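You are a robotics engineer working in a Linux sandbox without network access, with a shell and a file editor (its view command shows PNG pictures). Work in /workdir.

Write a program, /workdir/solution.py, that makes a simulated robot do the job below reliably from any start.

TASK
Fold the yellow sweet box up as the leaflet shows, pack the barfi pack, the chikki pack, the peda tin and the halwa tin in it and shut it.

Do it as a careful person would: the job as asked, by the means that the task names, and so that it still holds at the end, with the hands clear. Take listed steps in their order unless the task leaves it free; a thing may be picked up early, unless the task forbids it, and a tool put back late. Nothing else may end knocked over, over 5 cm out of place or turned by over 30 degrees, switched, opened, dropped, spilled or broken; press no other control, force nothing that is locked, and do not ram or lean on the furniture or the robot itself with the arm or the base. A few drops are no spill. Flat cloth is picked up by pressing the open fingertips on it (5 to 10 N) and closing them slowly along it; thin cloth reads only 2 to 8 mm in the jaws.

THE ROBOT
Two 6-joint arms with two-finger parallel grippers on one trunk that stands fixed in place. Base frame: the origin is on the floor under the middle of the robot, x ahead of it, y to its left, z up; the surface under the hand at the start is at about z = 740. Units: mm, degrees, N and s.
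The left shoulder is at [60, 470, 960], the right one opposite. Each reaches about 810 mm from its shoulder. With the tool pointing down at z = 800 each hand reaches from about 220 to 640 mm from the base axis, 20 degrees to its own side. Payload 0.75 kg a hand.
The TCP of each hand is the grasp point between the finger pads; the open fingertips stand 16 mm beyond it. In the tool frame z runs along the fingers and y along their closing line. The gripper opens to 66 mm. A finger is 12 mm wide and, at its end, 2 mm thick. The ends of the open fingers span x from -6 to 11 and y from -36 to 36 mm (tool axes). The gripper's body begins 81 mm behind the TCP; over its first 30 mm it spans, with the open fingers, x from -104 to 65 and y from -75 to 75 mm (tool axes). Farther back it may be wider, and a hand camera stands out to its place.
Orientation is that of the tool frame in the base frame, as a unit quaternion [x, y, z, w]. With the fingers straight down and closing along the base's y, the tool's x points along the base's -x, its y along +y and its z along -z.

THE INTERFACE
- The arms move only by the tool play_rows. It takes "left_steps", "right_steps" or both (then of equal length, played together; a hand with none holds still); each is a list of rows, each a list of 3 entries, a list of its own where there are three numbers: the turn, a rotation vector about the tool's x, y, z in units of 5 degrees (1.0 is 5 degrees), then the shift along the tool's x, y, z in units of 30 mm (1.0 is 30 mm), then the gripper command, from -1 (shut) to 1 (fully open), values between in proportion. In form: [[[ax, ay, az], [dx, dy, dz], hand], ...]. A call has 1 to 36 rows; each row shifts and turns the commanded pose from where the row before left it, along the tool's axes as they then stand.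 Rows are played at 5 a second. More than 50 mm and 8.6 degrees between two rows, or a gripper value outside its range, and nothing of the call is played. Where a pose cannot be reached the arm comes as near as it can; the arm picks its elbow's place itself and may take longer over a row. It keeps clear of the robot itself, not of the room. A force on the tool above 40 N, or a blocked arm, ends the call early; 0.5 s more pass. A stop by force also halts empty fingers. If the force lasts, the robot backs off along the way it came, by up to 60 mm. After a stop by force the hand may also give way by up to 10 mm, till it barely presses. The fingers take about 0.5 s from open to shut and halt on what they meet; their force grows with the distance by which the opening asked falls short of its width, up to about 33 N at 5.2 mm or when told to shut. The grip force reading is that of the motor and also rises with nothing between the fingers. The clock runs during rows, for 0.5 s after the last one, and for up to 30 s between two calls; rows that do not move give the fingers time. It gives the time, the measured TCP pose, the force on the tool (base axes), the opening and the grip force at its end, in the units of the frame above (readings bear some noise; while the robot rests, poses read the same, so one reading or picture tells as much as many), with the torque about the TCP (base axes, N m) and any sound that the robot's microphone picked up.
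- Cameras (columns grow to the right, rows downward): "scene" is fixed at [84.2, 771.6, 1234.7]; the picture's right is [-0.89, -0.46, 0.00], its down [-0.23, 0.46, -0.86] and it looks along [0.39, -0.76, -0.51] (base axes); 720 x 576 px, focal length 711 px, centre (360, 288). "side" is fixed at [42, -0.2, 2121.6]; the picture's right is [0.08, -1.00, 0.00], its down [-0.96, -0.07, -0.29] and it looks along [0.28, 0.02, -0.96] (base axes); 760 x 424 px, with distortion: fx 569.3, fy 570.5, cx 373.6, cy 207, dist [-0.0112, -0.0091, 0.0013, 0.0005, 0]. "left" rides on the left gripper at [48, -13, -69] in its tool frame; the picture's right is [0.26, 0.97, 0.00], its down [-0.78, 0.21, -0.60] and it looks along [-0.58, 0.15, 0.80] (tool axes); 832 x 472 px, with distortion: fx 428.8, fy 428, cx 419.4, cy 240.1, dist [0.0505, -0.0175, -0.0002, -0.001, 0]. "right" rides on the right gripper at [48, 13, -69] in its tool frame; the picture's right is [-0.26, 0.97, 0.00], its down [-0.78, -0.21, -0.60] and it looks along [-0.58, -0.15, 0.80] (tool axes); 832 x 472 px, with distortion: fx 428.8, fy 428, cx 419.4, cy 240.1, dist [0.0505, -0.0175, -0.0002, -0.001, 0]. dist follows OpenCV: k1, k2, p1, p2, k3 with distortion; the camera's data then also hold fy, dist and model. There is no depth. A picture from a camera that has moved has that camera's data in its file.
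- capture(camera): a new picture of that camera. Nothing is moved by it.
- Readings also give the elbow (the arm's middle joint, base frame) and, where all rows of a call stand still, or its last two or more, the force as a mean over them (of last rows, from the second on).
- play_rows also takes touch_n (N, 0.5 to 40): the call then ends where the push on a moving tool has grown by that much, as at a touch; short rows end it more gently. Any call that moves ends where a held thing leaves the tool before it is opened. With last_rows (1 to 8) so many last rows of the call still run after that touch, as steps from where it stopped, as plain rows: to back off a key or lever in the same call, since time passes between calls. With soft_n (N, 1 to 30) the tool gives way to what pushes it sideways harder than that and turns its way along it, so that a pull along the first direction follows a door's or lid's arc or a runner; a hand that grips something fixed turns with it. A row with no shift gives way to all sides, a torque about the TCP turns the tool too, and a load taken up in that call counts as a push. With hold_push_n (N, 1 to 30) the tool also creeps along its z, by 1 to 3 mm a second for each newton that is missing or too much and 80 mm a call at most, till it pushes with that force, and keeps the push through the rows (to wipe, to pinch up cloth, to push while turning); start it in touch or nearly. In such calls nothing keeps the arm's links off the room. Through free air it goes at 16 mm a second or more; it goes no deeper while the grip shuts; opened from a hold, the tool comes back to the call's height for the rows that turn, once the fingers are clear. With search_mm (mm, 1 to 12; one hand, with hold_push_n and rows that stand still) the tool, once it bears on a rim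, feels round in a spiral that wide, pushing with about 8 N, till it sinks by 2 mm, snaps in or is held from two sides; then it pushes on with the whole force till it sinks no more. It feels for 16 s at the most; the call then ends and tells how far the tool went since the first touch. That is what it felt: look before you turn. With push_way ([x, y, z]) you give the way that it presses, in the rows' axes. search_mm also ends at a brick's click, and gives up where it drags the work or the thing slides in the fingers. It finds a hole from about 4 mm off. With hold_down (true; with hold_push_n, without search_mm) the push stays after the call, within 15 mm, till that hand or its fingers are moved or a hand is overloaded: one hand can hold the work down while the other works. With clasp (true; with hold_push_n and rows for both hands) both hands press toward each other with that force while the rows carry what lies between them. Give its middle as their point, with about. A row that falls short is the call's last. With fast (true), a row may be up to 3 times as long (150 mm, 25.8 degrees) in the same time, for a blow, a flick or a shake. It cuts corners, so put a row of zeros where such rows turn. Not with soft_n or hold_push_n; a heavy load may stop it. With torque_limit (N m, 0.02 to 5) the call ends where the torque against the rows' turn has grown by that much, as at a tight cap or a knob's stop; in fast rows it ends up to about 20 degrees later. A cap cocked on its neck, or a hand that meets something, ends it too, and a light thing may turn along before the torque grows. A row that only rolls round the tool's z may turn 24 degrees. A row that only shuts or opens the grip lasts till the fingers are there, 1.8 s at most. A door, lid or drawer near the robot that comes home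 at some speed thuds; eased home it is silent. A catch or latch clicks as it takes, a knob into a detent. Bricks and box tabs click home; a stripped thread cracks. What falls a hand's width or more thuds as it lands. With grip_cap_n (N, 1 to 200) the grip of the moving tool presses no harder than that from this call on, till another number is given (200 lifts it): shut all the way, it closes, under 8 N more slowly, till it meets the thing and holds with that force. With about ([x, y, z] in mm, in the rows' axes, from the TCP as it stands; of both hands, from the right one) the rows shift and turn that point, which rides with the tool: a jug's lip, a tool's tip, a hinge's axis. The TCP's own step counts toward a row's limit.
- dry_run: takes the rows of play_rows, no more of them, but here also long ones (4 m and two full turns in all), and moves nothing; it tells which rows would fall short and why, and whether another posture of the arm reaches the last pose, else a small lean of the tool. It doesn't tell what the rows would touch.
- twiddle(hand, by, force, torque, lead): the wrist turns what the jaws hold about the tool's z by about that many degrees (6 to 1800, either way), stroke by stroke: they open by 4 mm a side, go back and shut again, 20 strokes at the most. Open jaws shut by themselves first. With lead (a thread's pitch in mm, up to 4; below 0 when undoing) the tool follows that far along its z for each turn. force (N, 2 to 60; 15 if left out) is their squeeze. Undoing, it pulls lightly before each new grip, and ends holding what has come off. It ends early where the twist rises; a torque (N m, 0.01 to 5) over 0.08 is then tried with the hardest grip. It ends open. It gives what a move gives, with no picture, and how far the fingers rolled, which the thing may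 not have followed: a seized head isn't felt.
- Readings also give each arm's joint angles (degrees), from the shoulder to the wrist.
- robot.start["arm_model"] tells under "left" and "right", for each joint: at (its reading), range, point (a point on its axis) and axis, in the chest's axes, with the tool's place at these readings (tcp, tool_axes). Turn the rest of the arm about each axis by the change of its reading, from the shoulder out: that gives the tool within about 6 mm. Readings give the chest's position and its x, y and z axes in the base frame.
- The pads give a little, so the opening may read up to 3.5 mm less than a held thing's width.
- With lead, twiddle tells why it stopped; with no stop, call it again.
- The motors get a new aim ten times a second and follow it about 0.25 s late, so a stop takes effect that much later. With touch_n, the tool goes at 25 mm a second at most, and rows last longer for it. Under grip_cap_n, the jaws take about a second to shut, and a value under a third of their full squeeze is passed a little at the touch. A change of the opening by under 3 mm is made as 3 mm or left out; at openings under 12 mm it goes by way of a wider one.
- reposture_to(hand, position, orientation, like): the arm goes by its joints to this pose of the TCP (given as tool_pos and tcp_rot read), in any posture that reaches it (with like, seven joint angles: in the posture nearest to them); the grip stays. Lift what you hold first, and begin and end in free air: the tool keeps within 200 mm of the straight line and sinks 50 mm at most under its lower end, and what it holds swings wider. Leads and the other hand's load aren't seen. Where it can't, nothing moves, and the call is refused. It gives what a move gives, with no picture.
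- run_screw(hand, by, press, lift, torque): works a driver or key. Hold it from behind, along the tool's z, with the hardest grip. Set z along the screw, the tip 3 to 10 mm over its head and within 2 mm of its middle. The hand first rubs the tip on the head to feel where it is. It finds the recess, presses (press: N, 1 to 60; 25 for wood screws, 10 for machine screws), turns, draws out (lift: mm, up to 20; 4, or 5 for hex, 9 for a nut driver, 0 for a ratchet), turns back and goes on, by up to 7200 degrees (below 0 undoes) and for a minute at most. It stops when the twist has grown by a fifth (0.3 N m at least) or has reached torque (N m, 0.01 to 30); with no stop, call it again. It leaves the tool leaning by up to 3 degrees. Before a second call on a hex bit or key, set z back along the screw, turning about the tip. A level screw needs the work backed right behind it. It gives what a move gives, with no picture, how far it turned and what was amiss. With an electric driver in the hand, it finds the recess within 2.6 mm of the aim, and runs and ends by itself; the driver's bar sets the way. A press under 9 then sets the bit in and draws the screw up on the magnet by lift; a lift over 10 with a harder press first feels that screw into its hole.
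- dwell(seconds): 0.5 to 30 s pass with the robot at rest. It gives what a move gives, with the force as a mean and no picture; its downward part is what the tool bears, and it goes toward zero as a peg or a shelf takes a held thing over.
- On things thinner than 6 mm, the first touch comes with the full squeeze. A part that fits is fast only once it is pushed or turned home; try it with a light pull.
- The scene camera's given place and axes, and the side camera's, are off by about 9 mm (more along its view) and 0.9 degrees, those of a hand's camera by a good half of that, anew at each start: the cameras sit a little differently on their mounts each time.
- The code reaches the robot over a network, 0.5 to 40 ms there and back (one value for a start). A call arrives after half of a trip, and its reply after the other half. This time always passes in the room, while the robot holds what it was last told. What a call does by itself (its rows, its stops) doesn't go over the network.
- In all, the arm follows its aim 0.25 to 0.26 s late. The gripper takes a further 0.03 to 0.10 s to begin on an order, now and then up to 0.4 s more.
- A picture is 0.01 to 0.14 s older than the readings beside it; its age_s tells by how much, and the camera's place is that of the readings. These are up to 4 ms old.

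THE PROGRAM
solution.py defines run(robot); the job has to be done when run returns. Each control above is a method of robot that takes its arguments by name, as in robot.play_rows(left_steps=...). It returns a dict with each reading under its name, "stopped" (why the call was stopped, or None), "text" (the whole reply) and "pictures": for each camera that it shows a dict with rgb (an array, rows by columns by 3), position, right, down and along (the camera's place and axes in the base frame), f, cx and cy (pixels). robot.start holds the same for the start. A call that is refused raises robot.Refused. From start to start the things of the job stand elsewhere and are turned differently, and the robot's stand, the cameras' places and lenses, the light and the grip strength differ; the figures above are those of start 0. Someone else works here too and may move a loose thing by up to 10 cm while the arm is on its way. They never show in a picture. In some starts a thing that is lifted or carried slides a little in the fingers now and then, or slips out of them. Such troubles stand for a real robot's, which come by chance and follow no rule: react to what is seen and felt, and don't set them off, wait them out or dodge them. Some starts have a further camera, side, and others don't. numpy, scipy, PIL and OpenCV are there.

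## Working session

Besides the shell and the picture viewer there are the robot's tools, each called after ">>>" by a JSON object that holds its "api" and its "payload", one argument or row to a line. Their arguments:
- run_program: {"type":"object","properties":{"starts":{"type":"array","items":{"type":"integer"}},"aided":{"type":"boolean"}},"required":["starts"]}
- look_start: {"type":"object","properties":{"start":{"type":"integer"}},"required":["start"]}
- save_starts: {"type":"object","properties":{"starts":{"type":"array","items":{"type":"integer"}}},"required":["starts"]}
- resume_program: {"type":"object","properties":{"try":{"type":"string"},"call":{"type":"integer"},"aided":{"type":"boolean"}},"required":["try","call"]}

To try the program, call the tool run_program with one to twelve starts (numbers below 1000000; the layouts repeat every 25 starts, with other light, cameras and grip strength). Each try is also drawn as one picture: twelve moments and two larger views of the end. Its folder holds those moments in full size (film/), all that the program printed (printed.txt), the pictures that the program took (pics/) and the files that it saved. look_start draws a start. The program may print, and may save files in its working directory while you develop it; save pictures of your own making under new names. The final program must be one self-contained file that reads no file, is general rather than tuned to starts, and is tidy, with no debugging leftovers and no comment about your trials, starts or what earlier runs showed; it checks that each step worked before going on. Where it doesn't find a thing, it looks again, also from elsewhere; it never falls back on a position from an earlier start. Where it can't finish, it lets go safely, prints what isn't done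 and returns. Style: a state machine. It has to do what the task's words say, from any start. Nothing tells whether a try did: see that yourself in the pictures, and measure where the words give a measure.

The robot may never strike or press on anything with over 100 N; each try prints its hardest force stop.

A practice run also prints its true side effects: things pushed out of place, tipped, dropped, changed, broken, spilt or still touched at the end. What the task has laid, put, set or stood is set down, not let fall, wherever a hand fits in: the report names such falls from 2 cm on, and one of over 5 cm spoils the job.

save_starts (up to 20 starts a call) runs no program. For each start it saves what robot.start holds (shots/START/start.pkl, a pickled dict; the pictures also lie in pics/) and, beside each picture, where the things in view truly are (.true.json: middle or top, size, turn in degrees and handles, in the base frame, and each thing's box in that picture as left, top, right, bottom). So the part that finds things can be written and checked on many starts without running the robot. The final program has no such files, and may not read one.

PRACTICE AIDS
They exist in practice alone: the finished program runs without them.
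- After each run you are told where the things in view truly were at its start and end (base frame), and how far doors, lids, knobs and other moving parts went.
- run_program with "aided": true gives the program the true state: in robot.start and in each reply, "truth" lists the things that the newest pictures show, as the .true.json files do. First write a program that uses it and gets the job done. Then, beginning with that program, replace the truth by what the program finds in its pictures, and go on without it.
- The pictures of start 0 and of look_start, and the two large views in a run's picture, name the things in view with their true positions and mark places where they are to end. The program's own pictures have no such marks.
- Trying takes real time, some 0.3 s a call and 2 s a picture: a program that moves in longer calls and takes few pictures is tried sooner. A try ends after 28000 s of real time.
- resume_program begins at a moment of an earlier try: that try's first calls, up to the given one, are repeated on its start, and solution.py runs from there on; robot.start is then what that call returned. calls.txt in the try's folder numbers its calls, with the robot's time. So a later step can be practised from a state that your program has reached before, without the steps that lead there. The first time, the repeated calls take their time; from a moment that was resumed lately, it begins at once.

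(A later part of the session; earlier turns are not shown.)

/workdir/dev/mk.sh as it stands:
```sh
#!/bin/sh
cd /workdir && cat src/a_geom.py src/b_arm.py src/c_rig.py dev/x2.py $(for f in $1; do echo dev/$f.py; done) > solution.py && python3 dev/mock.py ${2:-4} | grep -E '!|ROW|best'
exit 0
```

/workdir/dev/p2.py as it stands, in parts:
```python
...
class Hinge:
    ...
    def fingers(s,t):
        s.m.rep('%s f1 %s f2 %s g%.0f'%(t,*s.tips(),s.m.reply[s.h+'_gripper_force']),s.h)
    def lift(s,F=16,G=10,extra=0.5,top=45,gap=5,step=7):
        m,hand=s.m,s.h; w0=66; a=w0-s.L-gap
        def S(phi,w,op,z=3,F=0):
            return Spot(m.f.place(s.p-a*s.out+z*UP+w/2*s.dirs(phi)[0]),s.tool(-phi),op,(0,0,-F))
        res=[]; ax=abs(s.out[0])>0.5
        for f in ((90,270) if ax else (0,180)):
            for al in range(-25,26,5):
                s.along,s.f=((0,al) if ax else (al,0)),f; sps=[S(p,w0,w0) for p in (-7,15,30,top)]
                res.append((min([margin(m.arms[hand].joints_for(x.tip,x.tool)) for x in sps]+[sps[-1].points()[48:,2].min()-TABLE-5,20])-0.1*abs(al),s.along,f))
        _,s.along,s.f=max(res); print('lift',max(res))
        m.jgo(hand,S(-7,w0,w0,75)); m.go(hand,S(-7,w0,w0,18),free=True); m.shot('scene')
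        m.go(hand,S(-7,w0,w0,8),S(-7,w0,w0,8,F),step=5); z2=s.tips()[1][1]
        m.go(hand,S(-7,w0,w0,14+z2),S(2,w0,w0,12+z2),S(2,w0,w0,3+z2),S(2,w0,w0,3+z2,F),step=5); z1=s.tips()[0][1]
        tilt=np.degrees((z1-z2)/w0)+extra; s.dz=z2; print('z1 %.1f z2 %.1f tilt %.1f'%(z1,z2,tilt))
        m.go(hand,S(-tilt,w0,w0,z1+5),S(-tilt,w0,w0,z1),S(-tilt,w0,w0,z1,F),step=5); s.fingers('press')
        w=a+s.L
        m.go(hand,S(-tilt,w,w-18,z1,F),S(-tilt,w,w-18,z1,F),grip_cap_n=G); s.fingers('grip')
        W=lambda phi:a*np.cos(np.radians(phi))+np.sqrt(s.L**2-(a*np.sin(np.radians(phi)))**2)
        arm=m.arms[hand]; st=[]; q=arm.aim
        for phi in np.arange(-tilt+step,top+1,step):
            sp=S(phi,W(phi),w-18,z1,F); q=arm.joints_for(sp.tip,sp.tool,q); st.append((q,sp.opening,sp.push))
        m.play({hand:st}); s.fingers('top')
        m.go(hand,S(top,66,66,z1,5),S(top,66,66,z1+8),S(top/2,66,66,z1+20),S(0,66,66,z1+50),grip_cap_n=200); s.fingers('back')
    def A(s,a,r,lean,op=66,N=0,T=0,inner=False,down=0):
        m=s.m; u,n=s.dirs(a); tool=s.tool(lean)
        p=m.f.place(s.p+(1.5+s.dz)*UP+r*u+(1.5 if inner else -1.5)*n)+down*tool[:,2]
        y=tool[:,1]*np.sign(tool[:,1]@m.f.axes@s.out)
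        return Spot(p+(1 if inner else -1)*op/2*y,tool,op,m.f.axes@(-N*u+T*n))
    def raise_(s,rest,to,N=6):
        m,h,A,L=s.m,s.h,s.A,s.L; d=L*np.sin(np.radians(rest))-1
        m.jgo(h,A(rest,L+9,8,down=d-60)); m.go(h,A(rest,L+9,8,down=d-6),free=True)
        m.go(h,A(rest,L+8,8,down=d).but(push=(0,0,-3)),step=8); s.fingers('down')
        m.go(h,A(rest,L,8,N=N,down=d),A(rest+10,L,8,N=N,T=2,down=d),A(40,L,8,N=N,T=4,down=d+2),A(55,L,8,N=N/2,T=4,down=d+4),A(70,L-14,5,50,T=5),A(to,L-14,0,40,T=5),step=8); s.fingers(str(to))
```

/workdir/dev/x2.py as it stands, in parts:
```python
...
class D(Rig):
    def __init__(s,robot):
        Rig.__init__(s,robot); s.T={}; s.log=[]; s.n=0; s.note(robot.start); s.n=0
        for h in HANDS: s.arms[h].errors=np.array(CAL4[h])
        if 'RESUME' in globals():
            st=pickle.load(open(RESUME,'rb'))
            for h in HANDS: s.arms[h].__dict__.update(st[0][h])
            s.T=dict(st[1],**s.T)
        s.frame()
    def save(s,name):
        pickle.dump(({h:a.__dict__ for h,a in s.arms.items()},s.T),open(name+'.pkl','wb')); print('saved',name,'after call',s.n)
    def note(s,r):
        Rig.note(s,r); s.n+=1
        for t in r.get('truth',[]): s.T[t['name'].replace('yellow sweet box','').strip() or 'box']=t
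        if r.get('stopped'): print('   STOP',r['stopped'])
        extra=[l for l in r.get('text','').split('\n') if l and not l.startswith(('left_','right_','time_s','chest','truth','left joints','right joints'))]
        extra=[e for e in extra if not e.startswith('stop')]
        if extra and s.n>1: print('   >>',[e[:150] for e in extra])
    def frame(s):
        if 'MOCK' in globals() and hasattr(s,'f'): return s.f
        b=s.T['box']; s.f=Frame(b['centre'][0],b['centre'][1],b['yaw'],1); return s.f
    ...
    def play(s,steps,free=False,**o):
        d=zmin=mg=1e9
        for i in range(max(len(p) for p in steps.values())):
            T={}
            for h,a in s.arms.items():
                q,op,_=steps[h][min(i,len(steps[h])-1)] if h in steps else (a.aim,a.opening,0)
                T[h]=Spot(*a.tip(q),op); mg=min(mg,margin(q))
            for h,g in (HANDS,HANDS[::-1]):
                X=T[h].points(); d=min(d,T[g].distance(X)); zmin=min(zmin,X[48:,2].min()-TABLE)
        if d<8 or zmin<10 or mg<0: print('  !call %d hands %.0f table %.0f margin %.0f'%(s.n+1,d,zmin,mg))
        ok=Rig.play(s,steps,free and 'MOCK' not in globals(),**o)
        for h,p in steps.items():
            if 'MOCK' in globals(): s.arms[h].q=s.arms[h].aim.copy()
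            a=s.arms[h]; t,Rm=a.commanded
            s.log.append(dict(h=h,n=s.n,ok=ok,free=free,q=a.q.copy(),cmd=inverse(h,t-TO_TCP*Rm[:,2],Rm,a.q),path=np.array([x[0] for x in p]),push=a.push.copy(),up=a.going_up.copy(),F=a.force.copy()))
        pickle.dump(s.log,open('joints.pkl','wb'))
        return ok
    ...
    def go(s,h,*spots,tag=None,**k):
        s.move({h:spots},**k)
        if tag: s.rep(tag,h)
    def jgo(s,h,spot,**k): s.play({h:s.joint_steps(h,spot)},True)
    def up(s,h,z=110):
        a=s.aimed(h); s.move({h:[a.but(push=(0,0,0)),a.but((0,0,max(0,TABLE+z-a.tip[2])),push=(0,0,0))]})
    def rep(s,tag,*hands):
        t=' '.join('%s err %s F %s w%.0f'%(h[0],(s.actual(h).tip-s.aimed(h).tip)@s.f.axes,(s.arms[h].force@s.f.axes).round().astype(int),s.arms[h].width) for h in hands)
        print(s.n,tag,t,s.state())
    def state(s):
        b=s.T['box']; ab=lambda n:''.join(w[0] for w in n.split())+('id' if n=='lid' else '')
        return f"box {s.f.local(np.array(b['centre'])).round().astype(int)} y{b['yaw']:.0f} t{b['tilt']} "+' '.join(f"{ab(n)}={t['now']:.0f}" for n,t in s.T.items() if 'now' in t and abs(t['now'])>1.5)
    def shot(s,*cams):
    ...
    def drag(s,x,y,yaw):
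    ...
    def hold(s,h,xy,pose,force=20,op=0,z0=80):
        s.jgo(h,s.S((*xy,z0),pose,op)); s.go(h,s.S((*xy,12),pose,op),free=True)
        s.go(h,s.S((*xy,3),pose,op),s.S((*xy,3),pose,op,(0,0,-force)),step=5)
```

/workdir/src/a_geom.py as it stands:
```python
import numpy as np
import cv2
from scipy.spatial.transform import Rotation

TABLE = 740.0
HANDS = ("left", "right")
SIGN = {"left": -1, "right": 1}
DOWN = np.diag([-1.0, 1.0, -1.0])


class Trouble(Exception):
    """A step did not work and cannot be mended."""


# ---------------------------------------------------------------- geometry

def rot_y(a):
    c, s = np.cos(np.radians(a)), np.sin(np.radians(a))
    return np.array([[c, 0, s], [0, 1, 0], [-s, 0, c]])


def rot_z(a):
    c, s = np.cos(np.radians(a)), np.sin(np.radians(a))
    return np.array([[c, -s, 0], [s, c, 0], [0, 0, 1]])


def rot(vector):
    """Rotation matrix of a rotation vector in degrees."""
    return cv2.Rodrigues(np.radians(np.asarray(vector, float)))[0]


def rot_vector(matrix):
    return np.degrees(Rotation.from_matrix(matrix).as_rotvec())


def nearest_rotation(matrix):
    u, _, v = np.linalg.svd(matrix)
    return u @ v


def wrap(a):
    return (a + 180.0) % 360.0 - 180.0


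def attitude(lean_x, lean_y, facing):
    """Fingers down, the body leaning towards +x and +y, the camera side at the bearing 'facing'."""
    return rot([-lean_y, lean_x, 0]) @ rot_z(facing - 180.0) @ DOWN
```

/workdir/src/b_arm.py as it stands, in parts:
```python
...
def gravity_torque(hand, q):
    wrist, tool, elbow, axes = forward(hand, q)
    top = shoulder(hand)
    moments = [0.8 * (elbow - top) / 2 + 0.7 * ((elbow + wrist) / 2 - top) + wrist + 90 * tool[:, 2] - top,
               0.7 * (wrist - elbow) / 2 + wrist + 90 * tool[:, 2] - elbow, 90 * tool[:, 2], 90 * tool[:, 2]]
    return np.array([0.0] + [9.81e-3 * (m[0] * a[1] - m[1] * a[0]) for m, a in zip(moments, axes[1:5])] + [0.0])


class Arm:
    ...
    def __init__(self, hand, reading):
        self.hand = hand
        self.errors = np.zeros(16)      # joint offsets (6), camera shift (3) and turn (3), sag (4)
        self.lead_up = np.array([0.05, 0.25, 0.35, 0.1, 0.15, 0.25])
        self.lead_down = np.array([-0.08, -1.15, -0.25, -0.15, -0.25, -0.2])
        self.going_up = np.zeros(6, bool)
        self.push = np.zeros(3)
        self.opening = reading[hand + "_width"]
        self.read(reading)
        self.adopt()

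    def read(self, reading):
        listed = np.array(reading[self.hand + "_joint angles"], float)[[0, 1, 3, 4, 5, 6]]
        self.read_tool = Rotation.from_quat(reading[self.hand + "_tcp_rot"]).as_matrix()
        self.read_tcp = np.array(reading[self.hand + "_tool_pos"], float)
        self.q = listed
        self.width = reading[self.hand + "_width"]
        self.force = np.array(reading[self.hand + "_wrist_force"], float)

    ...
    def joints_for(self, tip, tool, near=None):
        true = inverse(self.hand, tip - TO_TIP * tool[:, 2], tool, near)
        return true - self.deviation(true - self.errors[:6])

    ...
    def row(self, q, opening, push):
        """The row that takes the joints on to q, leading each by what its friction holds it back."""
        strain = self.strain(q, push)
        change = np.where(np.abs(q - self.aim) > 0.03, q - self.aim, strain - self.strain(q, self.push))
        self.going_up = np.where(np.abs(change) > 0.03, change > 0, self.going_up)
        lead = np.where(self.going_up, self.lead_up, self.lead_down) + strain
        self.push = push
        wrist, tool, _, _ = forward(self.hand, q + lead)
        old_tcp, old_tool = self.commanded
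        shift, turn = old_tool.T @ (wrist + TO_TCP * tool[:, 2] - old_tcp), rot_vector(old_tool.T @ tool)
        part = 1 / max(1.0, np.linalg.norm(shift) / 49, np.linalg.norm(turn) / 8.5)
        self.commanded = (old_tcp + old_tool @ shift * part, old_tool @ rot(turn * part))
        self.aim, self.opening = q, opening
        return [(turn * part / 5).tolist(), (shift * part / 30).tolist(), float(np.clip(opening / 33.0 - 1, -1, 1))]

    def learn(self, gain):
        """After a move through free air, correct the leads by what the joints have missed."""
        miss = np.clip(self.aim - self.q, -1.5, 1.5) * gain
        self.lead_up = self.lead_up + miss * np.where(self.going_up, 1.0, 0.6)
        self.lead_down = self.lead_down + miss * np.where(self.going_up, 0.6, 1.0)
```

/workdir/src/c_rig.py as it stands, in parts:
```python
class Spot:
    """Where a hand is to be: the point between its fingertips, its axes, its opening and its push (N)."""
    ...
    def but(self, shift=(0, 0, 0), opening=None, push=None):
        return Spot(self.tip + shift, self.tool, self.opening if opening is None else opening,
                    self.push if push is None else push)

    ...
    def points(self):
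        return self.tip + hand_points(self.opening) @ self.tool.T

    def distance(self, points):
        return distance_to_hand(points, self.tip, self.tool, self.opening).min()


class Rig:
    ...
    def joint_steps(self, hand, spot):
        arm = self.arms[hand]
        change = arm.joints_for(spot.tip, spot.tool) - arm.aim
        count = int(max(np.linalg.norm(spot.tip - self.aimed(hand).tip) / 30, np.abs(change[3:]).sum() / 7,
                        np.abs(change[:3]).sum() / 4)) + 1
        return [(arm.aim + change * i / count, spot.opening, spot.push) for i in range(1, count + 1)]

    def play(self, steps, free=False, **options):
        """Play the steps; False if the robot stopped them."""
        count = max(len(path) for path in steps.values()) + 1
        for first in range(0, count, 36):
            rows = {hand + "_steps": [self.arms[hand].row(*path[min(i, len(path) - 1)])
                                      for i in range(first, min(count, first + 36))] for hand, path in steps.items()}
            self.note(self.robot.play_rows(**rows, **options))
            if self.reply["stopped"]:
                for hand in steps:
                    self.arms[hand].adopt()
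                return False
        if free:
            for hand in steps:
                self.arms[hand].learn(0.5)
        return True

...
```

```bash
cd /workdir; python3 - <<'EOF'
s=open('src/b_arm.py').read()
s=s.replace("np.array([0.05, 0.25, 0.35, 0.1, 0.15, 0.25])","np.array([0.17, 0.45, 0.55, 0.1, 0.0, 0.15])").replace("np.array([-0.08, -1.15, -0.25, -0.15, -0.25, -0.2])","np.array([-0.08, -1.08, -0.12, -0.15, -0.33, -0.2])")
s=s.replace("        self.going_up = np.zeros(6, bool)\n","        self.going_up = np.zeros(6, bool)\n        self.run = np.zeros(6)          # how far each joint has gone since it last turned back\n")
s=s.replace("""        self.going_up = np.where(np.abs(change) > 0.03, change > 0, self.going_up)
        lead = np.where(self.going_up, self.lead_up, self.lead_down) + strain
""","""        going_up = np.where(np.abs(change) > 0.03, change > 0, self.going_up)
        self.run = np.where(going_up == self.going_up, self.run, 0) + np.abs(q - self.aim)
        self.going_up = going_up
        lead = np.where(going_up, self.lead_up, self.lead_down) + strain
        lead[1] -= 0.12 * (gravity_torque(self.hand, q)[1] - 6.5)
""")
s=s.replace("miss = np.clip(self.aim - self.q, -1.5, 1.5) * gain","miss = np.clip(self.aim - self.q, -1.0, 1.0) * np.where(self.run > 1.5, gain, 0.0)")
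open('src/b_arm.py','w').write(s)
s=open('src/c_rig.py').read(); s=s.replace("learn(0.5)","learn(0.3)"); open('src/c_rig.py','w').write(s)
s=open('dev/p2.py').read()
s=s.replace("def lift(s,F=16,G=10,extra=0.5,top=45,gap=5,step=7):","def lift(s,F=21,G=11,extra=0.8,top=45,gap=5,step=7,tries=3):")
old=s[s.index("        m.go(hand,S(-tilt,w0,w0,z1+5)"):s.index("    def A(")]
new='''        w=a+s.L; W=lambda phi:a*np.cos(np.radians(phi))+np.sqrt(s.L**2-(a*np.sin(np.radians(phi)))**2)
        for k in range(tries):
            m.go(hand,S(-tilt,w0,w0,z1+6),S(-tilt,w0,w0,z1),S(-tilt,w0,w0,z1,F),step=8)
            m.go(hand,S(-tilt,w0,w-18,z1,F),grip_cap_n=G); s.fingers('grip')
            arm=m.arms[hand]; st=[]; q=arm.aim
            for phi in np.r_[-tilt+1.5,-tilt+4.5,np.arange(-tilt+9.5,top+1,step)]:
                sp=S(phi,W(phi)+gap*max(0,1-(phi+tilt)/15),w-18,z1,F); q=arm.joints_for(sp.tip,sp.tool,q); st.append((q,sp.opening,sp.push))
            m.play({hand:st}); s.fingers('top'); held=arm.width>w-14
            m.go(hand,S(top,66,66,z1,5),S(top,66,66,z1+8),S(top/2,66,66,z1+20),S(0,66,66,z1+(50 if held else 25)),grip_cap_n=200); print('  ',m.state())
            if held: break
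            m.frame()
'''
s=s.replace(old,new)
open('dev/p2.py','w').write(s)
s=open('dev/x2.py').read()
s=s.replace("for n,t in s.T.items() if 'now' in t and abs(t['now'])>1.5)","for n,t in s.T.items() if 'now' in t and abs(t['now'])>1.5 and (n not in s.was or abs(t['now']-s.was[n])>1.5) and s.was.update({n:t['now']}) is None)").replace("s.log=[];","s.log=[]; s.was={};")
open('dev/x2.py','w').write(s)
EOF
cat > dev/e9.py <<'EOF'
def run(robot):
    m=D(robot)
    m.drag(368,-75,-2)
    m.jgo(L,m.S((0,250,150),(0,0,180)))
    now=lambda n:m.T.get(n,{'now':15})['now']
    def wait(t): m.note(robot.dwell(seconds=t)) if 'MOCK' not in globals() else 0; print('  waited',t,m.state())
    far=Hinge(m,R,(81.6,-45,0),(1,0,0),51,(0,0),270)
    far.lift(); m.frame()
    near=Hinge(m,R,(-81.6,-45,0),(-1,0,0),51,(0,0),270)
    near.lift(); m.frame(); m.jgo(R,m.S((0,-150,150),(0,0,180)))
    Hinge(m,L,(77.1,204,0),(1,0,0),42.5,(0,0),90).lift(); m.frame()
    m.save('lifted')
    m.hold(L,(0,45),(0,30,270),18)
    for H,name,seq in ((near,'left side',((100,0),(100,5),(100,10),(100,30),(100,30))),(far,'right side',((125,0),(125,10),(125,30)))):
        H.along=(0,-15); H.p[1]=-25; H.raise_(now(name),80); A=H.A
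        for a,t in seq:
            m.go(R,A(a-20,38,5,50,T=4),A(a,38,5,40,T=5),step=8); H.fingers('at %d'%a)
            if t: wait(t)
            m.go(R,A(80,40,5,66),A(55,46,5,66),A(55,46,5,66).but((0,0,40)),step=12); H.fingers('   rest')
            if t==30: wait(15)
            m.go(R,A(35,54,5,66).but((0,0,40)),A(35,54,5,66),step=15)
        m.up(R)
    m.save('side1')
EOF
dev/mk.sh "p2 e9"
```

```text
(no output)
```

>>> {"api": "run_program", "payload": {
  "starts": [4],
  "aided": true
}}

```text
start 4: the program ran to its end; ended at 383 s after 92 calls; force stops 0; side effects: sweet box is still touched; picture: runs/025_start4/film.png
truly, at the start (base frame, mm): yellow sweet box middle [381.0, -28.0, 741.0], turned 13.0 degrees; barfi pack middle [377.0, -422.0, 751.0], turned -134.0 degrees; yellow sweet box inside top [381.0, -26.0, 743.0], turned 13.0 degrees; chikki pack middle [495.0, -452.0, 750.0], turned -146.0 degrees; peda tin middle [536.0, 279.0, 751.0], turned -115.0 degrees; halwa tin middle [580.0, 379.0, 751.0], turned -88.0 degrees; yellow sweet box lid middle [338.0, 157.0, 741.0], turned to -0.0 degrees (shut 90.0, open 0.0); yellow sweet box back wall middle [359.0, 67.0, 741.0], turned to -0.0 degrees (shut 90.0, open 0.0); yellow sweet box left lid wing middle [243.0, 137.0, 741.0], turned to 0.0 degrees (shut 90.0, open 0.0); yellow sweet box left front ear middle [300.0, -147.0, 741.0], turned to -0.0 degrees (shut 90.0, open 0.0); yellow sweet box left back ear middle [255.0, 42.0, 741.0], turned to 0.0 degrees (shut 90.0, open 0.0); yellow sweet box lid flap middle [318.0, 242.0, 741.0], turned to 0.0 degrees (shut 90.0, open 0.0); yellow sweet box front wall middle [404.0, -122.0, 741.0], turned to -0.0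 degrees (shut 90.0, open 0.0); yellow sweet box right lid wing middle [431.0, 182.0, 741.0], turned to 0.0 degrees (shut 90.0, open 0.0); yellow sweet box wall top middle [410.0, -150.0, 741.0], turned to -0.0 degrees (shut 90.0, open 0.0); yellow sweet box inner wall middle [417.0, -178.0, 741.0], turned to -0.0 degrees (shut 90.0, open 0.0)
truly, at the end (base frame, mm): yellow sweet box middle [401.0, -58.0, 741.0], turned 3.0 degrees; barfi pack middle [377.0, -422.0, 751.0], turned -134.0 degrees; yellow sweet box inside top [401.0, -57.0, 743.0], turned 3.0 degrees; chikki pack middle [495.0, -452.0, 750.0], turned -146.0 degrees; peda tin middle [536.0, 279.0, 751.0], turned -115.0 degrees; halwa tin middle [580.0, 379.0, 751.0], turned -88.0 degrees; yellow sweet box back wall middle [396.0, 39.0, 741.0], turned to 0.2 degrees (shut 90.0, open 0.0); yellow sweet box right back ear middle [498.0, 43.0, 756.0], turned to -0.0 degrees (shut 90.0, open 0.0); yellow sweet box left back ear middle [289.0, 33.0, 742.0], turned to 0.2 degrees (shut 90.0, open 0.0); yellow sweet box right side middle [503.0, -53.0, 756.0], turned to 34.5 degrees (shut 90.0, open 0.0); yellow sweet box left side middle [294.0, -64.0, 742.0], turned to 0.6 degrees (shut 90.0, open 0.0); yellow sweet box lid middle [391.0, 131.0, 742.0], turned to -0.1 degrees (shut 90.0, open 0.0); yellow sweet box right front ear middle [508.0, -151.0, 756.0], turned to 0.0 degrees (shut 90.0, open 0.0); yellow sweet box front wall middle [405.0, -156.0, 742.0], turned to 0.1 degrees (shut 90.0, open 0.0); yellow sweet box right lid wing middle [485.0, 138.0, 750.0], turned to 26.4 degrees (shut 90.0, open 0.0); yellow sweet box left lid wing middle [295.0, 129.0, 742.0], turned to 0.7 degrees (shut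 90.0, open 0.0)
truly, parts that move: yellow sweet box lid turns from 90 (shut) to 0 (open) degrees: -0 at the start, -0.1 to 0.1 on the way, -0.1 at the end; yellow sweet box back wall turns from 90 (shut) to 0 (open) degrees: -0 at the start, -0.1 to 0.2 on the way, 0.2 at the end; yellow sweet box left lid wing turns from 90 (shut) to 0 (open) degrees: 0 at the start, 0 to 0.9 on the way, 0.7 at the end; yellow sweet box left front ear turns from 90 (shut) to 0 (open) degrees: -0 at the start, -0 to 0.2 on the way, 0.2 at the end; yellow sweet box left back ear turns from 90 (shut) to 0 (open) degrees: 0 at the start, 0 to 0.2 on the way, 0.2 at the end; yellow sweet box lid flap turns from 90 (shut) to 0 (open) degrees: 0 at the start, 0 to 0.7 on the way, 0.7 at the end; yellow sweet box front wall turns from 90 (shut) to 0 (open) degrees: -0 at the start, -0 to 0.8 on the way, 0.1 at the end; yellow sweet box right lid wing turns from 90 (shut) to 0 (open) degrees: 0 at the start, 0 to 59.5 on the way, 26.4 at the end
2] y3 t0 rlw=27
saved lifted after call 46
52 down f1 [-8.6 17.9] f2 [56.1  7.8] g0 r err [2.6 4.9 9.5] F [-3 -4  3] w66 box [0 1 1] y3 t0 
53 80 f1 [-44.6  53. ] f2 [-4.8 51.5] g0 r err [12.6  7.  16.8] F [-5 -6  2] w40 box [0 1 1] y3 t0 
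54 at 100 f1 [-56.3  57.3] f2 [-16.8  52.5] g0 r err [11.5  5.7 16.3] F [-4 -4  2] w40 box [0 1 1] y3 t0 
55    rest f1 [-41.6  94.9] f2 [23.8 87.8] g0 r err [ 3.7  3.8 12.4] F [ 1  0 -5] w66 box [0 1 1] y3 t0 
57 at 100 f1 [-55.1  56.6] f2 [-15.8  51.8] g0 r err [10.4  5.8 15.5] F [-5 -4  0] w40 box [0 1 1] y3 t0 
  waited 5 box [0 1 1] y3 t0 
59    rest f1 [-41.5  95.4] f2 [23.9 88.4] g0 r err [ 3.5  4.9 13. ] F [ 0  1 -5] w66 box [0 1 1] y3 t0 
61 at 100 f1 [-56.3  55.9] f2 [-16.8  51. ] g0 r err [11.5  5.3 14.9] F [-5 -5  1] w40 box [0 1 1] y3 t0 
  waited 10 box [-1  1  1] y3 t0 
63    rest f1 [-41.1  94.8] f2 [24.5 87.5] g0 r err [ 3.   5.6 12.2] F [ 0  0 -6] w66 box [-1  1  1] y3 t0 
65 at 100 f1 [-56.4  56.4] f2 [-16.5  51.7] g0 r err [11.4  5.  15.4] F [-5 -5  2] w40 box [-1  1  1] y3 t0 
  waited 30 box [-1  2  1] y3 t0 
67    rest f1 [-41.1  95.1] f2 [24.5 87.8] g0 r err [ 3.   6.3 12.5] F [ 1  1 -6] w66 box [-1  2  1] y3 t0 
  waited 15 box [-1  2  1] y3 t0 
70 at 100 f1 [-56.8  56.7] f2 [-16.8  51.7] g0 r err [11.7  5.8 15.5] F [-6 -5  1] w40 box [-1  2  1] y3 t0 
  waited 30 box [-1  2  1] y3 t0 
72    rest f1 [-40.   94.1] f2 [25.6 86.9] g0 r err [ 1.9  5.9 11.6] F [ 0  0 -6] w66 box [-1  2  1] y3 t0 
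  waited 15 box [-1  2  1] y3 t0 
78 down f1 [-3.7 24.5] f2 [61.9 16.8] g0 r err [ 7.7  8.7 14.7] F [ 0 -1  3] w66 box [-1  2  1] y3 t0 
79 80 f1 [-35.6  48.7] f2 [ 4.6 48.7] g0 r err [-3.4 15.1 14.1] F [12  8 -3] w40 box [-1  2  1] y3 t0 rs=35
80 at 125 f1 [-62.6  40.9] f2 [-22.5  37.6] g0 r err [-2.1  9.8  7.1] F [10  7 -4] w40 box [-1  2  1] y3 t0 
81    rest f1 [-34.4  93.5] f2 [31.5 88.8] g0 r err [ 3.8  7.1 13. ] F [ 2  2 -5] w66 box [-1  2  1] y3 t0 
83 at 125 f1 [-62.   41.7] f2 [-22.4  38.3] g0 r err [-1.7 10.1  7.8] F [10  7 -3] w40 box [-1  2  1] y3 t0 
  waited 10 box [-1  2  1] y3 t0 
85    rest f1 [-33.5  93.3] f2 [32.1 88.8] g0 r err [ 4.6  7.8 12.9] F [ 1  1 -5] w66 box [-1  2  1] y3 t0 
87 at 125 f1 [-63.4  40.7] f2 [-23.2  37.2] g0 r err [-2.8 10.2  6.8] F [11  7 -4] w40 box [-1  2  1] y3 t0 
  waited 30 box [-1  3  1] y3 t0 
89    rest f1 [-33.4  93.8] f2 [32.5 89.3] g0 r err [ 4.8  7.1 13.4] F [ 2  1 -4] w66 box [-1  3  1] y3 t0 
  waited 15 box [-1  3  1] y3 t0 
saved side1 after call 92
```

```bash
cd /workdir; cut -c1-170 $(ls -d runs/* | tail -1)/printed.txt | head -38
```

```text
lift (np.float64(17.952855175389303), (0, -5), 270)
z1 -0.7 z2 -3.1 tilt 2.9
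13 grip f1 [-5.9 -0.7] f2 [53.3 -3.3] g9 r err [0.7 0.7 0.3] F [ 1  2 28] w59 box [3 0 1] y3 t0 
14 top f1 [-9.7  2.1] f2 [21.6 28.5] g0 r err [-5.8 -0.3 -3.3] F [ 3  3 13] w41 box [ 0 -2  1] y1 t0 rs=5
   box [-2 -2  1] y1 t0 
17 grip f1 [-6.4 -0.9] f2 [53.3 -3.5] g9 r err [0.5 0.3 0.1] F [ 4  3 28] w60 box [ 3 -1  1] y1 t0 
18 top f1 [-6.2  2.5] f2 [30.6 34.1] g6 r err [ 0.5 -3.1 -0.3] F [ 8  5 15] w48 box [-4 -1  1] y-3 t0 rs=47
   box [-7 -3  2] y-3 t0 rs=19
lift (20.0, (0, 0), 270)
   >> ["right hand out of reach, approached as far as the arm can: row 4 (row 4: the arm would meet the robot's body; short by 7.0 mm and 1.0 degrees)"]
z1 0.7 z2 -2.3 tilt 3.4
26 grip f1 [-3.3 -0.2] f2 [51.6 -3.4] g10 r err [-1.2 -0.6 -0.5] F [0 1 9] w55 box [-1  0  1] y-3 t0 
27 top f1 [-14.    1.5] f2 [20.7 28.8] g0 r err [ 8.5  1.7 -4.7] F [-6 -7  4] w44 box [8 4 1] y-1 t0 
   box [11  7  2] y-1 t0 
30 grip f1 [-6.3  0.4] f2 [51.2 -3.4] g9 r err [ 0.5 -1.3 -0.3] F [1 1 9] w58 box [-1 -1  1] y-1 t0 
31 top f1 [-14.9   1. ] f2 [19.9 28.5] g0 r err [ 9.4  0.4 -5. ] F [-5 -5  3] w44 box [5 3 1] y0 t0 
   box [7 5 2] y0 t0 
34 grip f1 [ 5.2 -0.2] f2 [50.9 -2.8] g7 r err [-5.1  1.6 -0.3] F [-5 -4  8] w46 box [ 0 -1  1] y-1 t0 
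35 top f1 [-15.2   1.1] f2 [18.5 27.8] g0 r err [10.3 -0.4 -5.4] F [-7 -6  3] w43 box [7 2 2] y1 t0 
   box [10  4  1] y1 t0 
lift (20.0, (0, 0), 90)
z1 0.3 z2 -2.3 tilt 3.1
44 grip f1 [-14.5   0.8] f2 [46.1 -2.2] g9 l err [ 1.3 -1.8  0.8] F [ 7 -5 29] w61 box [3 0 2] y1 t0 
45 top f1 [-16.4   2.9] f2 [22.2 35.7] g8 l err [1.  1.1 1. ] F [ 6 -2 25] w51 box [4 1 2] y2 t0 rlw=60
   box [1 1 2] y3 t0 rlw=27
saved lifted after call 46
52 down f1 [-8.6 17.9] f2 [56.1  7.8] g0 r err [2.6 4.9 9.5] F [-3 -4  3] w66 box [0 1 1] y3 t0 
53 80 f1 [-44.6  53. ] f2 [-4.8 51.5] g0 r err [12.6  7.  16.8] F [-5 -6  2] w40 box [0 1 1] y3 t0 
54 at 100 f1 [-56.3  57.3] f2 [-16.8  52.5] g0 r err [11.5  5.7 16.3] F [-4 -4  2] w40 box [0 1 1] y3 t0 
55    rest f1 [-41.6  94.9] f2 [23.8 87.8] g0 r err [ 3.7  3.8 12.4] F [ 1  0 -5] w66 box [0 1 1] y3 t0 
57 at 100 f1 [-55.1  56.6] f2 [-15.8  51.8] g0 r err [10.4  5.8 15.5] F [-5 -4  0] w40 box [0 1 1] y3 t0 
  waited 5 box [0 1 1] y3 t0 
59    rest f1 [-41.5  95.4] f2 [23.9 88.4] g0 r err [ 3.5  4.9 13. ] F [ 0  1 -5] w66 box [0 1 1] y3 t0 
61 at 100 f1 [-56.3  55.9] f2 [-16.8  51. ] g0 r err [11.5  5.3 14.9] F [-5 -5  1] w40 box [0 1 1] y3 t0 
  waited 10 box [-1  1  1] y3 t0 
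63    rest f1 [-41.1  94.8] f2 [24.5 87.5] g0 r err [ 3.   5.6 12.2] F [ 0  0 -6] w66 box [-1  1  1] y3 t0 
65 at 100 f1 [-56.4  56.4] f2 [-16.5  51.7] g0 r err [11.4  5.  15.4] F [-5 -5  2] w40 box [-1  1  1] y3 t0 
  waited 30 box [-1  2  1] y3 t0 
```

```bash
cd /workdir; cat > dev/e10.py <<'EOF'
import re,time
def run(robot):
    if 'MOCK' in globals(): return
    m=D(robot); a=m.arms[R]
    for facing,lean in ((270,0),(0,0),(180,0),(270,-25)):
      for y in (-250,-100,50):
        out=[]
        for z in (743,780,820,860,900,950):
            tool=attitude(lean,0,facing); p,Rm=a.commanded
            x0=380 if lean else 330
            tcp=np.array([x0,y,z])-16*tool[:,2]
            rows=[[(rot_vector(Rm.T@tool)/5).tolist(),(Rm.T@(tcp-p)/30).tolist(),1]]+[[[0,0,0],(tool.T@np.array([-5,0,0])/30).tolist(),1]]*35
            t=robot.dry_run(right_steps=rows)['text']
            g=re.search(r'row (\d+)',t)
            if not g: out.append('-'); continue
            k=int(g.group(1)); P=Spot((x0-5*(k-1),y,z),tool,66).points(); i=P[:,0].argmin()
            out.append('%d:x%d(%d,z%d)%s'%(z,x0-5*(k-1),P[i,0],P[i,2],'' if 'body' in t[:200] else '?'))
        print(facing,lean,y,*out)
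    print(t[:700])
    tool=attitude(0,0,270); t0=m.reply['time_s']
    r=robot.reposture_to(hand='right',position=[330,-100,850],orientation=Rotation.from_matrix(tool).as_quat().tolist()); m.note(r); print(r['time_s']-t0,r['right_tool_pos'],r['right_joint angles'])
    r=robot.reposture_to(hand='right',position=[332,-100,850],orientation=Rotation.from_matrix(tool).as_quat().tolist()); m.note(r); print(r['time_s']-t0,r['right_tool_pos'],r['right_joint angles'])
EOF
dev/mk.sh "e10"
```

```text
(no output)
```

>>> {"api": "run_program", "payload": {
  "starts": [4]
}}

```text
start 4: the program crashed; ended at 0 s after 0 calls; force stops 0; side effects: none; picture: runs/026_start4/film.png
truly, at the start (base frame, mm): yellow sweet box middle [381.0, -28.0, 741.0], turned 13.0 degrees; barfi pack middle [377.0, -422.0, 751.0], turned -134.0 degrees; yellow sweet box inside top [381.0, -26.0, 743.0], turned 13.0 degrees; chikki pack middle [495.0, -452.0, 750.0], turned -146.0 degrees; peda tin middle [536.0, 279.0, 751.0], turned -115.0 degrees; halwa tin middle [580.0, 379.0, 751.0], turned -88.0 degrees; yellow sweet box lid middle [338.0, 157.0, 741.0], turned to -0.0 degrees (shut 90.0, open 0.0); yellow sweet box back wall middle [359.0, 67.0, 741.0], turned to -0.0 degrees (shut 90.0, open 0.0); yellow sweet box left lid wing middle [243.0, 137.0, 741.0], turned to 0.0 degrees (shut 90.0, open 0.0); yellow sweet box left front ear middle [300.0, -147.0, 741.0], turned to -0.0 degrees (shut 90.0, open 0.0); yellow sweet box left back ear middle [255.0, 42.0, 741.0], turned to 0.0 degrees (shut 90.0, open 0.0); yellow sweet box lid flap middle [318.0, 242.0, 741.0], turned to 0.0 degrees (shut 90.0, open 0.0); yellow sweet box front wall middle [404.0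, -122.0, 741.0], turned to -0.0 degrees (shut 90.0, open 0.0); yellow sweet box right lid wing middle [431.0, 182.0, 741.0], turned to 0.0 degrees (shut 90.0, open 0.0); yellow sweet box wall top middle [410.0, -150.0, 741.0], turned to -0.0 degrees (shut 90.0, open 0.0); yellow sweet box inner wall middle [417.0, -178.0, 741.0], turned to -0.0 degrees (shut 90.0, open 0.0)
truly, at the end (base frame, mm): yellow sweet box middle [381.0, -28.0, 741.0], turned 13.0 degrees; barfi pack middle [377.0, -422.0, 751.0], turned -134.0 degrees; yellow sweet box inside top [381.0, -26.0, 743.0], turned 13.0 degrees; chikki pack middle [495.0, -452.0, 750.0], turned -146.0 degrees; peda tin middle [536.0, 279.0, 751.0], turned -115.0 degrees; halwa tin middle [580.0, 379.0, 751.0], turned -88.0 degrees; yellow sweet box lid middle [338.0, 157.0, 741.0], turned to -0.0 degrees (shut 90.0, open 0.0); yellow sweet box back wall middle [359.0, 67.0, 741.0], turned to -0.0 degrees (shut 90.0, open 0.0); yellow sweet box left lid wing middle [243.0, 137.0, 741.0], turned to 0.0 degrees (shut 90.0, open 0.0); yellow sweet box left front ear middle [300.0, -147.0, 741.0], turned to -0.0 degrees (shut 90.0, open 0.0); yellow sweet box left back ear middle [255.0, 42.0, 741.0], turned to 0.0 degrees (shut 90.0, open 0.0); yellow sweet box lid flap middle [318.0, 242.0, 741.0], turned to 0.0 degrees (shut 90.0, open 0.0); yellow sweet box front wall middle [404.0, -122.0, 741.0], turned to -0.0 degrees (shut 90.0, open 0.0); yellow sweet box right lid wing middle [431.0, 182.0, 741.0], turned to 0.0 degrees (shut 90.0, open 0.0); yellow sweet box wall top middle [410.0, -150.0, 741.0], turned to -0.0 degrees (shut 90.0, open 0.0); yellow sweet box inner wall middle [417.0, -178.0, 741.0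], turned to -0.0 degrees (shut 90.0, open 0.0)
truly, parts that move: yellow sweet box lid turns from 90 (shut) to 0 (open) degrees: -0 at the start, -0 to -0 on the way, -0 at the end; yellow sweet box back wall turns from 90 (shut) to 0 (open) degrees: -0 at the start, -0 to -0 on the way, -0 at the end; yellow sweet box left lid wing turns from 90 (shut) to 0 (open) degrees: 0 at the start, 0 to 0 on the way, 0 at the end; yellow sweet box left front ear turns from 90 (shut) to 0 (open) degrees: -0 at the start, -0 to -0 on the way, -0 at the end; yellow sweet box left back ear turns from 90 (shut) to 0 (open) degrees: 0 at the start, 0 to 0 on the way, 0 at the end; yellow sweet box lid flap turns from 90 (shut) to 0 (open) degrees: 0 at the start, 0 to 0 on the way, 0 at the end; yellow sweet box front wall turns from 90 (shut) to 0 (open) degrees: -0 at the start, -0 to -0 on the way, -0 at the end; yellow sweet box right lid wing turns from 90 (shut) to 0 (open) degrees: 0 at the start, 0 to 0 on the way, 0 at the end
Traceback (most recent call last):
  File "solution.py", line 424, in run
    m=D(robot); a=m.arms[R]
  File "solution.py", line 342, in __init__
    s.frame()
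    ~~~~~~~^^
  File "solution.py", line 354, in frame
    b=s.T['box']; s.f=Frame(b['centre'][0],b['centre'][1],b['yaw'],1); return s.f
      ~~~^^^^^^^
KeyError: 'box'
```

>>> {"api": "run_program", "payload": {
  "starts": [4],
  "aided": true
}}

```text
start 4: the program ran to its end; ended at 4 s after 74 calls; force stops 0; side effects: none; picture: runs/027_start4/film.png
truly, at the start (base frame, mm): yellow sweet box middle [381.0, -28.0, 741.0], turned 13.0 degrees; barfi pack middle [377.0, -422.0, 751.0], turned -134.0 degrees; yellow sweet box inside top [381.0, -26.0, 743.0], turned 13.0 degrees; chikki pack middle [495.0, -452.0, 750.0], turned -146.0 degrees; peda tin middle [536.0, 279.0, 751.0], turned -115.0 degrees; halwa tin middle [580.0, 379.0, 751.0], turned -88.0 degrees; yellow sweet box lid middle [338.0, 157.0, 741.0], turned to -0.0 degrees (shut 90.0, open 0.0); yellow sweet box back wall middle [359.0, 67.0, 741.0], turned to -0.0 degrees (shut 90.0, open 0.0); yellow sweet box left lid wing middle [243.0, 137.0, 741.0], turned to 0.0 degrees (shut 90.0, open 0.0); yellow sweet box left front ear middle [300.0, -147.0, 741.0], turned to -0.0 degrees (shut 90.0, open 0.0); yellow sweet box left back ear middle [255.0, 42.0, 741.0], turned to 0.0 degrees (shut 90.0, open 0.0); yellow sweet box lid flap middle [318.0, 242.0, 741.0], turned to 0.0 degrees (shut 90.0, open 0.0); yellow sweet box front wall middle [404.0, -122.0, 741.0], turned to -0.0 degrees (shut 90.0, open 0.0); yellow sweet box right lid wing middle [431.0, 182.0, 741.0], turned to 0.0 degrees (shut 90.0, open 0.0); yellow sweet box wall top middle [410.0, -150.0, 741.0], turned to -0.0 degrees (shut 90.0, open 0.0); yellow sweet box inner wall middle [417.0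, -178.0, 741.0], turned to -0.0 degrees (shut 90.0, open 0.0)
truly, at the end (base frame, mm): yellow sweet box middle [381.0, -28.0, 741.0], turned 13.0 degrees; barfi pack middle [377.0, -422.0, 751.0], turned -134.0 degrees; yellow sweet box inside top [381.0, -26.0, 743.0], turned 13.0 degrees; chikki pack middle [495.0, -452.0, 750.0], turned -146.0 degrees; peda tin middle [536.0, 279.0, 751.0], turned -115.0 degrees; halwa tin middle [580.0, 379.0, 751.0], turned -88.0 degrees; yellow sweet box left front ear middle [300.0, -147.0, 741.0], turned to -0.0 degrees (shut 90.0, open 0.0); yellow sweet box front wall middle [404.0, -122.0, 741.0], turned to -0.0 degrees (shut 90.0, open 0.0); yellow sweet box left side middle [277.0, -52.0, 741.0], turned to -0.0 degrees (shut 90.0, open 0.0); yellow sweet box wall top middle [410.0, -150.0, 741.0], turned to -0.0 degrees (shut 90.0, open 0.0); yellow sweet box inner wall middle [417.0, -178.0, 741.0], turned to -0.0 degrees (shut 90.0, open 0.0); yellow sweet box left back ear middle [255.0, 42.0, 741.0], turned to 0.0 degrees (shut 90.0, open 0.0); yellow sweet box back wall middle [359.0, 67.0, 741.0], turned to -0.0 degrees (shut 90.0, open 0.0); yellow sweet box right front ear middle [508.0, -98.0, 741.0], turned to -0.0 degrees (shut 90.0, open 0.0); yellow sweet box right side middle [486.0, -3.0, 741.0], turned to -0.0 degrees (shut 90.0, open 0.0); yellow sweet box right back ear middle [463.0, 91.0, 741.0], turned to 0.0 degrees (shut 90.0, open 0.0)
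truly, parts that move: yellow sweet box lid turns from 90 (shut) to 0 (open) degrees: -0 at the start, -0 to -0 on the way, -0 at the end; yellow sweet box back wall turns from 90 (shut) to 0 (open) degrees: -0 at the start, -0 to -0 on the way, -0 at the end; yellow sweet box left lid wing turns from 90 (shut) to 0 (open) degrees: 0 at the start, 0 to 0 on the way, 0 at the end; yellow sweet box left front ear turns from 90 (shut) to 0 (open) degrees: -0 at the start, -0 to -0 on the way, -0 at the end; yellow sweet box left back ear turns from 90 (shut) to 0 (open) degrees: 0 at the start, 0 to 0 on the way, 0 at the end; yellow sweet box lid flap turns from 90 (shut) to 0 (open) degrees: 0 at the start, 0 to 0 on the way, 0 at the end; yellow sweet box front wall turns from 90 (shut) to 0 (open) degrees: -0 at the start, -0 to -0 on the way, -0 at the end; yellow sweet box right lid wing turns from 90 (shut) to 0 (open) degrees: 0 at the start, 0 to 0 on the way, 0 at the end
270 0 -250 743:x240(165,z865) 780:x225(150,z902) 820:x210(135,z942) - - -
270 0 -100 743:x230(155,z865) 780:x225(150,z902) 820:x210(135,z942) - - -
270 0 50 743:x230(155,z865) 780:x225(150,z902) 820:x330(255,z942)? 860:x330(255,z982)? 900:x330(255,z1022)? 950:x330(255,z1072)?
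0 0 -250 743:x200(96,z899) 780:x190(86,z936) 820:x175(71,z976) - - -
0 0 -100 743:x195(91,z899) 780:x190(86,z936) 820:x175(71,z976) - - -
0 0 50 743:x195(91,z899) 780:x190(86,z936) 820:x330(226,z976)? 860:x330(226,z1016)? 900:x330(226,z1056)? 950:x330(226,z1106)?
180 0 -250 743:x225(159,z845) 780:x190(124,z882) 820:x180(114,z922) - - -
180 0 -100 743:x225(159,z845) 780:x190(124,z882) 820:x180(114,z922) - - -
180 0 50 743:x195(129,z845) 780:x190(124,z882) 820:x330(264,z922)? 860:x330(264,z962)? 900:x330(264,z1002)? 950:x330(264,z1052)?
270 -25 -250 743:x285(151,z951) 780:x275(141,z988) 820:x230(96,z1028) - - -
270 -25 -100 743:x285(151,z951) 780:x275(141,z988) 820:x225(91,z1028) - - -
270 -25 50 743:x285(151,z951) 780:x255(121,z988) 820:x225(91,z1028) 860:x380(246,z1068)? 900:x380(246,z1108)? 950:x380(246,z1158)?
right hand would fall short: row 1, 2, 3, 4, 5, 6, 7, 8, 9, 10, 11, 12, 13, 14, 15, 16, 17, 18, 19, 20, 21, 22, 23, 24, 25, 26, 27, 28, 29, 30, 31 (row 1: the arm would meet the other arm; short by 48.0 mm and 22.0 degrees; another posture of the arm reaches the last pose)
2.9 [330.1, -102.1, 847.3] [53.7, 28.8, 0.0, 90.6, 0.0, 61.1, -35.8]
3.6 [330.0, -102.1, 845.5] [53.7, 29.0, 0.0, 90.6, 0.0, 61.1, -35.9]
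```

```bash
cd /workdir; python3 - <<'EOF'
s=open('dev/x2.py').read()
s=s.replace("X=T[h].points(); d=min(d,T[g].distance(X));","X=T[h].points(); d=min(d,T[g].distance(X)); xmin=min(xmin,X[:,0].min());").replace("d=zmin=mg=1e9","d=zmin=mg=xmin=1e9")
s=s.replace("if d<8 or zmin<10 or mg<0: print('  !call %d hands %.0f table %.0f margin %.0f'%(s.n+1,d,zmin,mg))","if d<8 or zmin<10 or mg<0 or xmin<175: print('  !call %d hands %.0f table %.0f margin %.0f x %.0f'%(s.n+1,d,zmin,mg,xmin))")
s=s.replace("    def jgo(s,h,spot,**k): s.play({h:s.joint_steps(h,spot)},True)","""    def jgo(s,h,spot,**k):
        s.play({h:s.joint_steps(h,spot)},h not in s.lost)
        if h in s.lost:
            s.lost.discard(h); t,Rm=s.arms[h].commanded
            s.note(s.robot.reposture_to(hand=h,position=t.tolist(),orientation=Rotation.from_matrix(Rm).as_quat().tolist()))""")
s=s.replace("s.log=[];","s.log=[]; s.lost=set();").replace("        extra=[l for l","        s.lost|={h for h in HANDS if h+' hand out of reach' in r.get('text','')}\n        extra=[l for l")
open('dev/x2.py','w').write(s)
EOF
sed -i 's/m.drag(368,-75,-2)/m.drag(388,-85,-2)/' dev/e9.py; sed -i "s/    Hinge(m,L,(77.1,204,0).*//" dev/e9.py; dev/mk.sh "p2 e9"
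```

```text
(no output)
```

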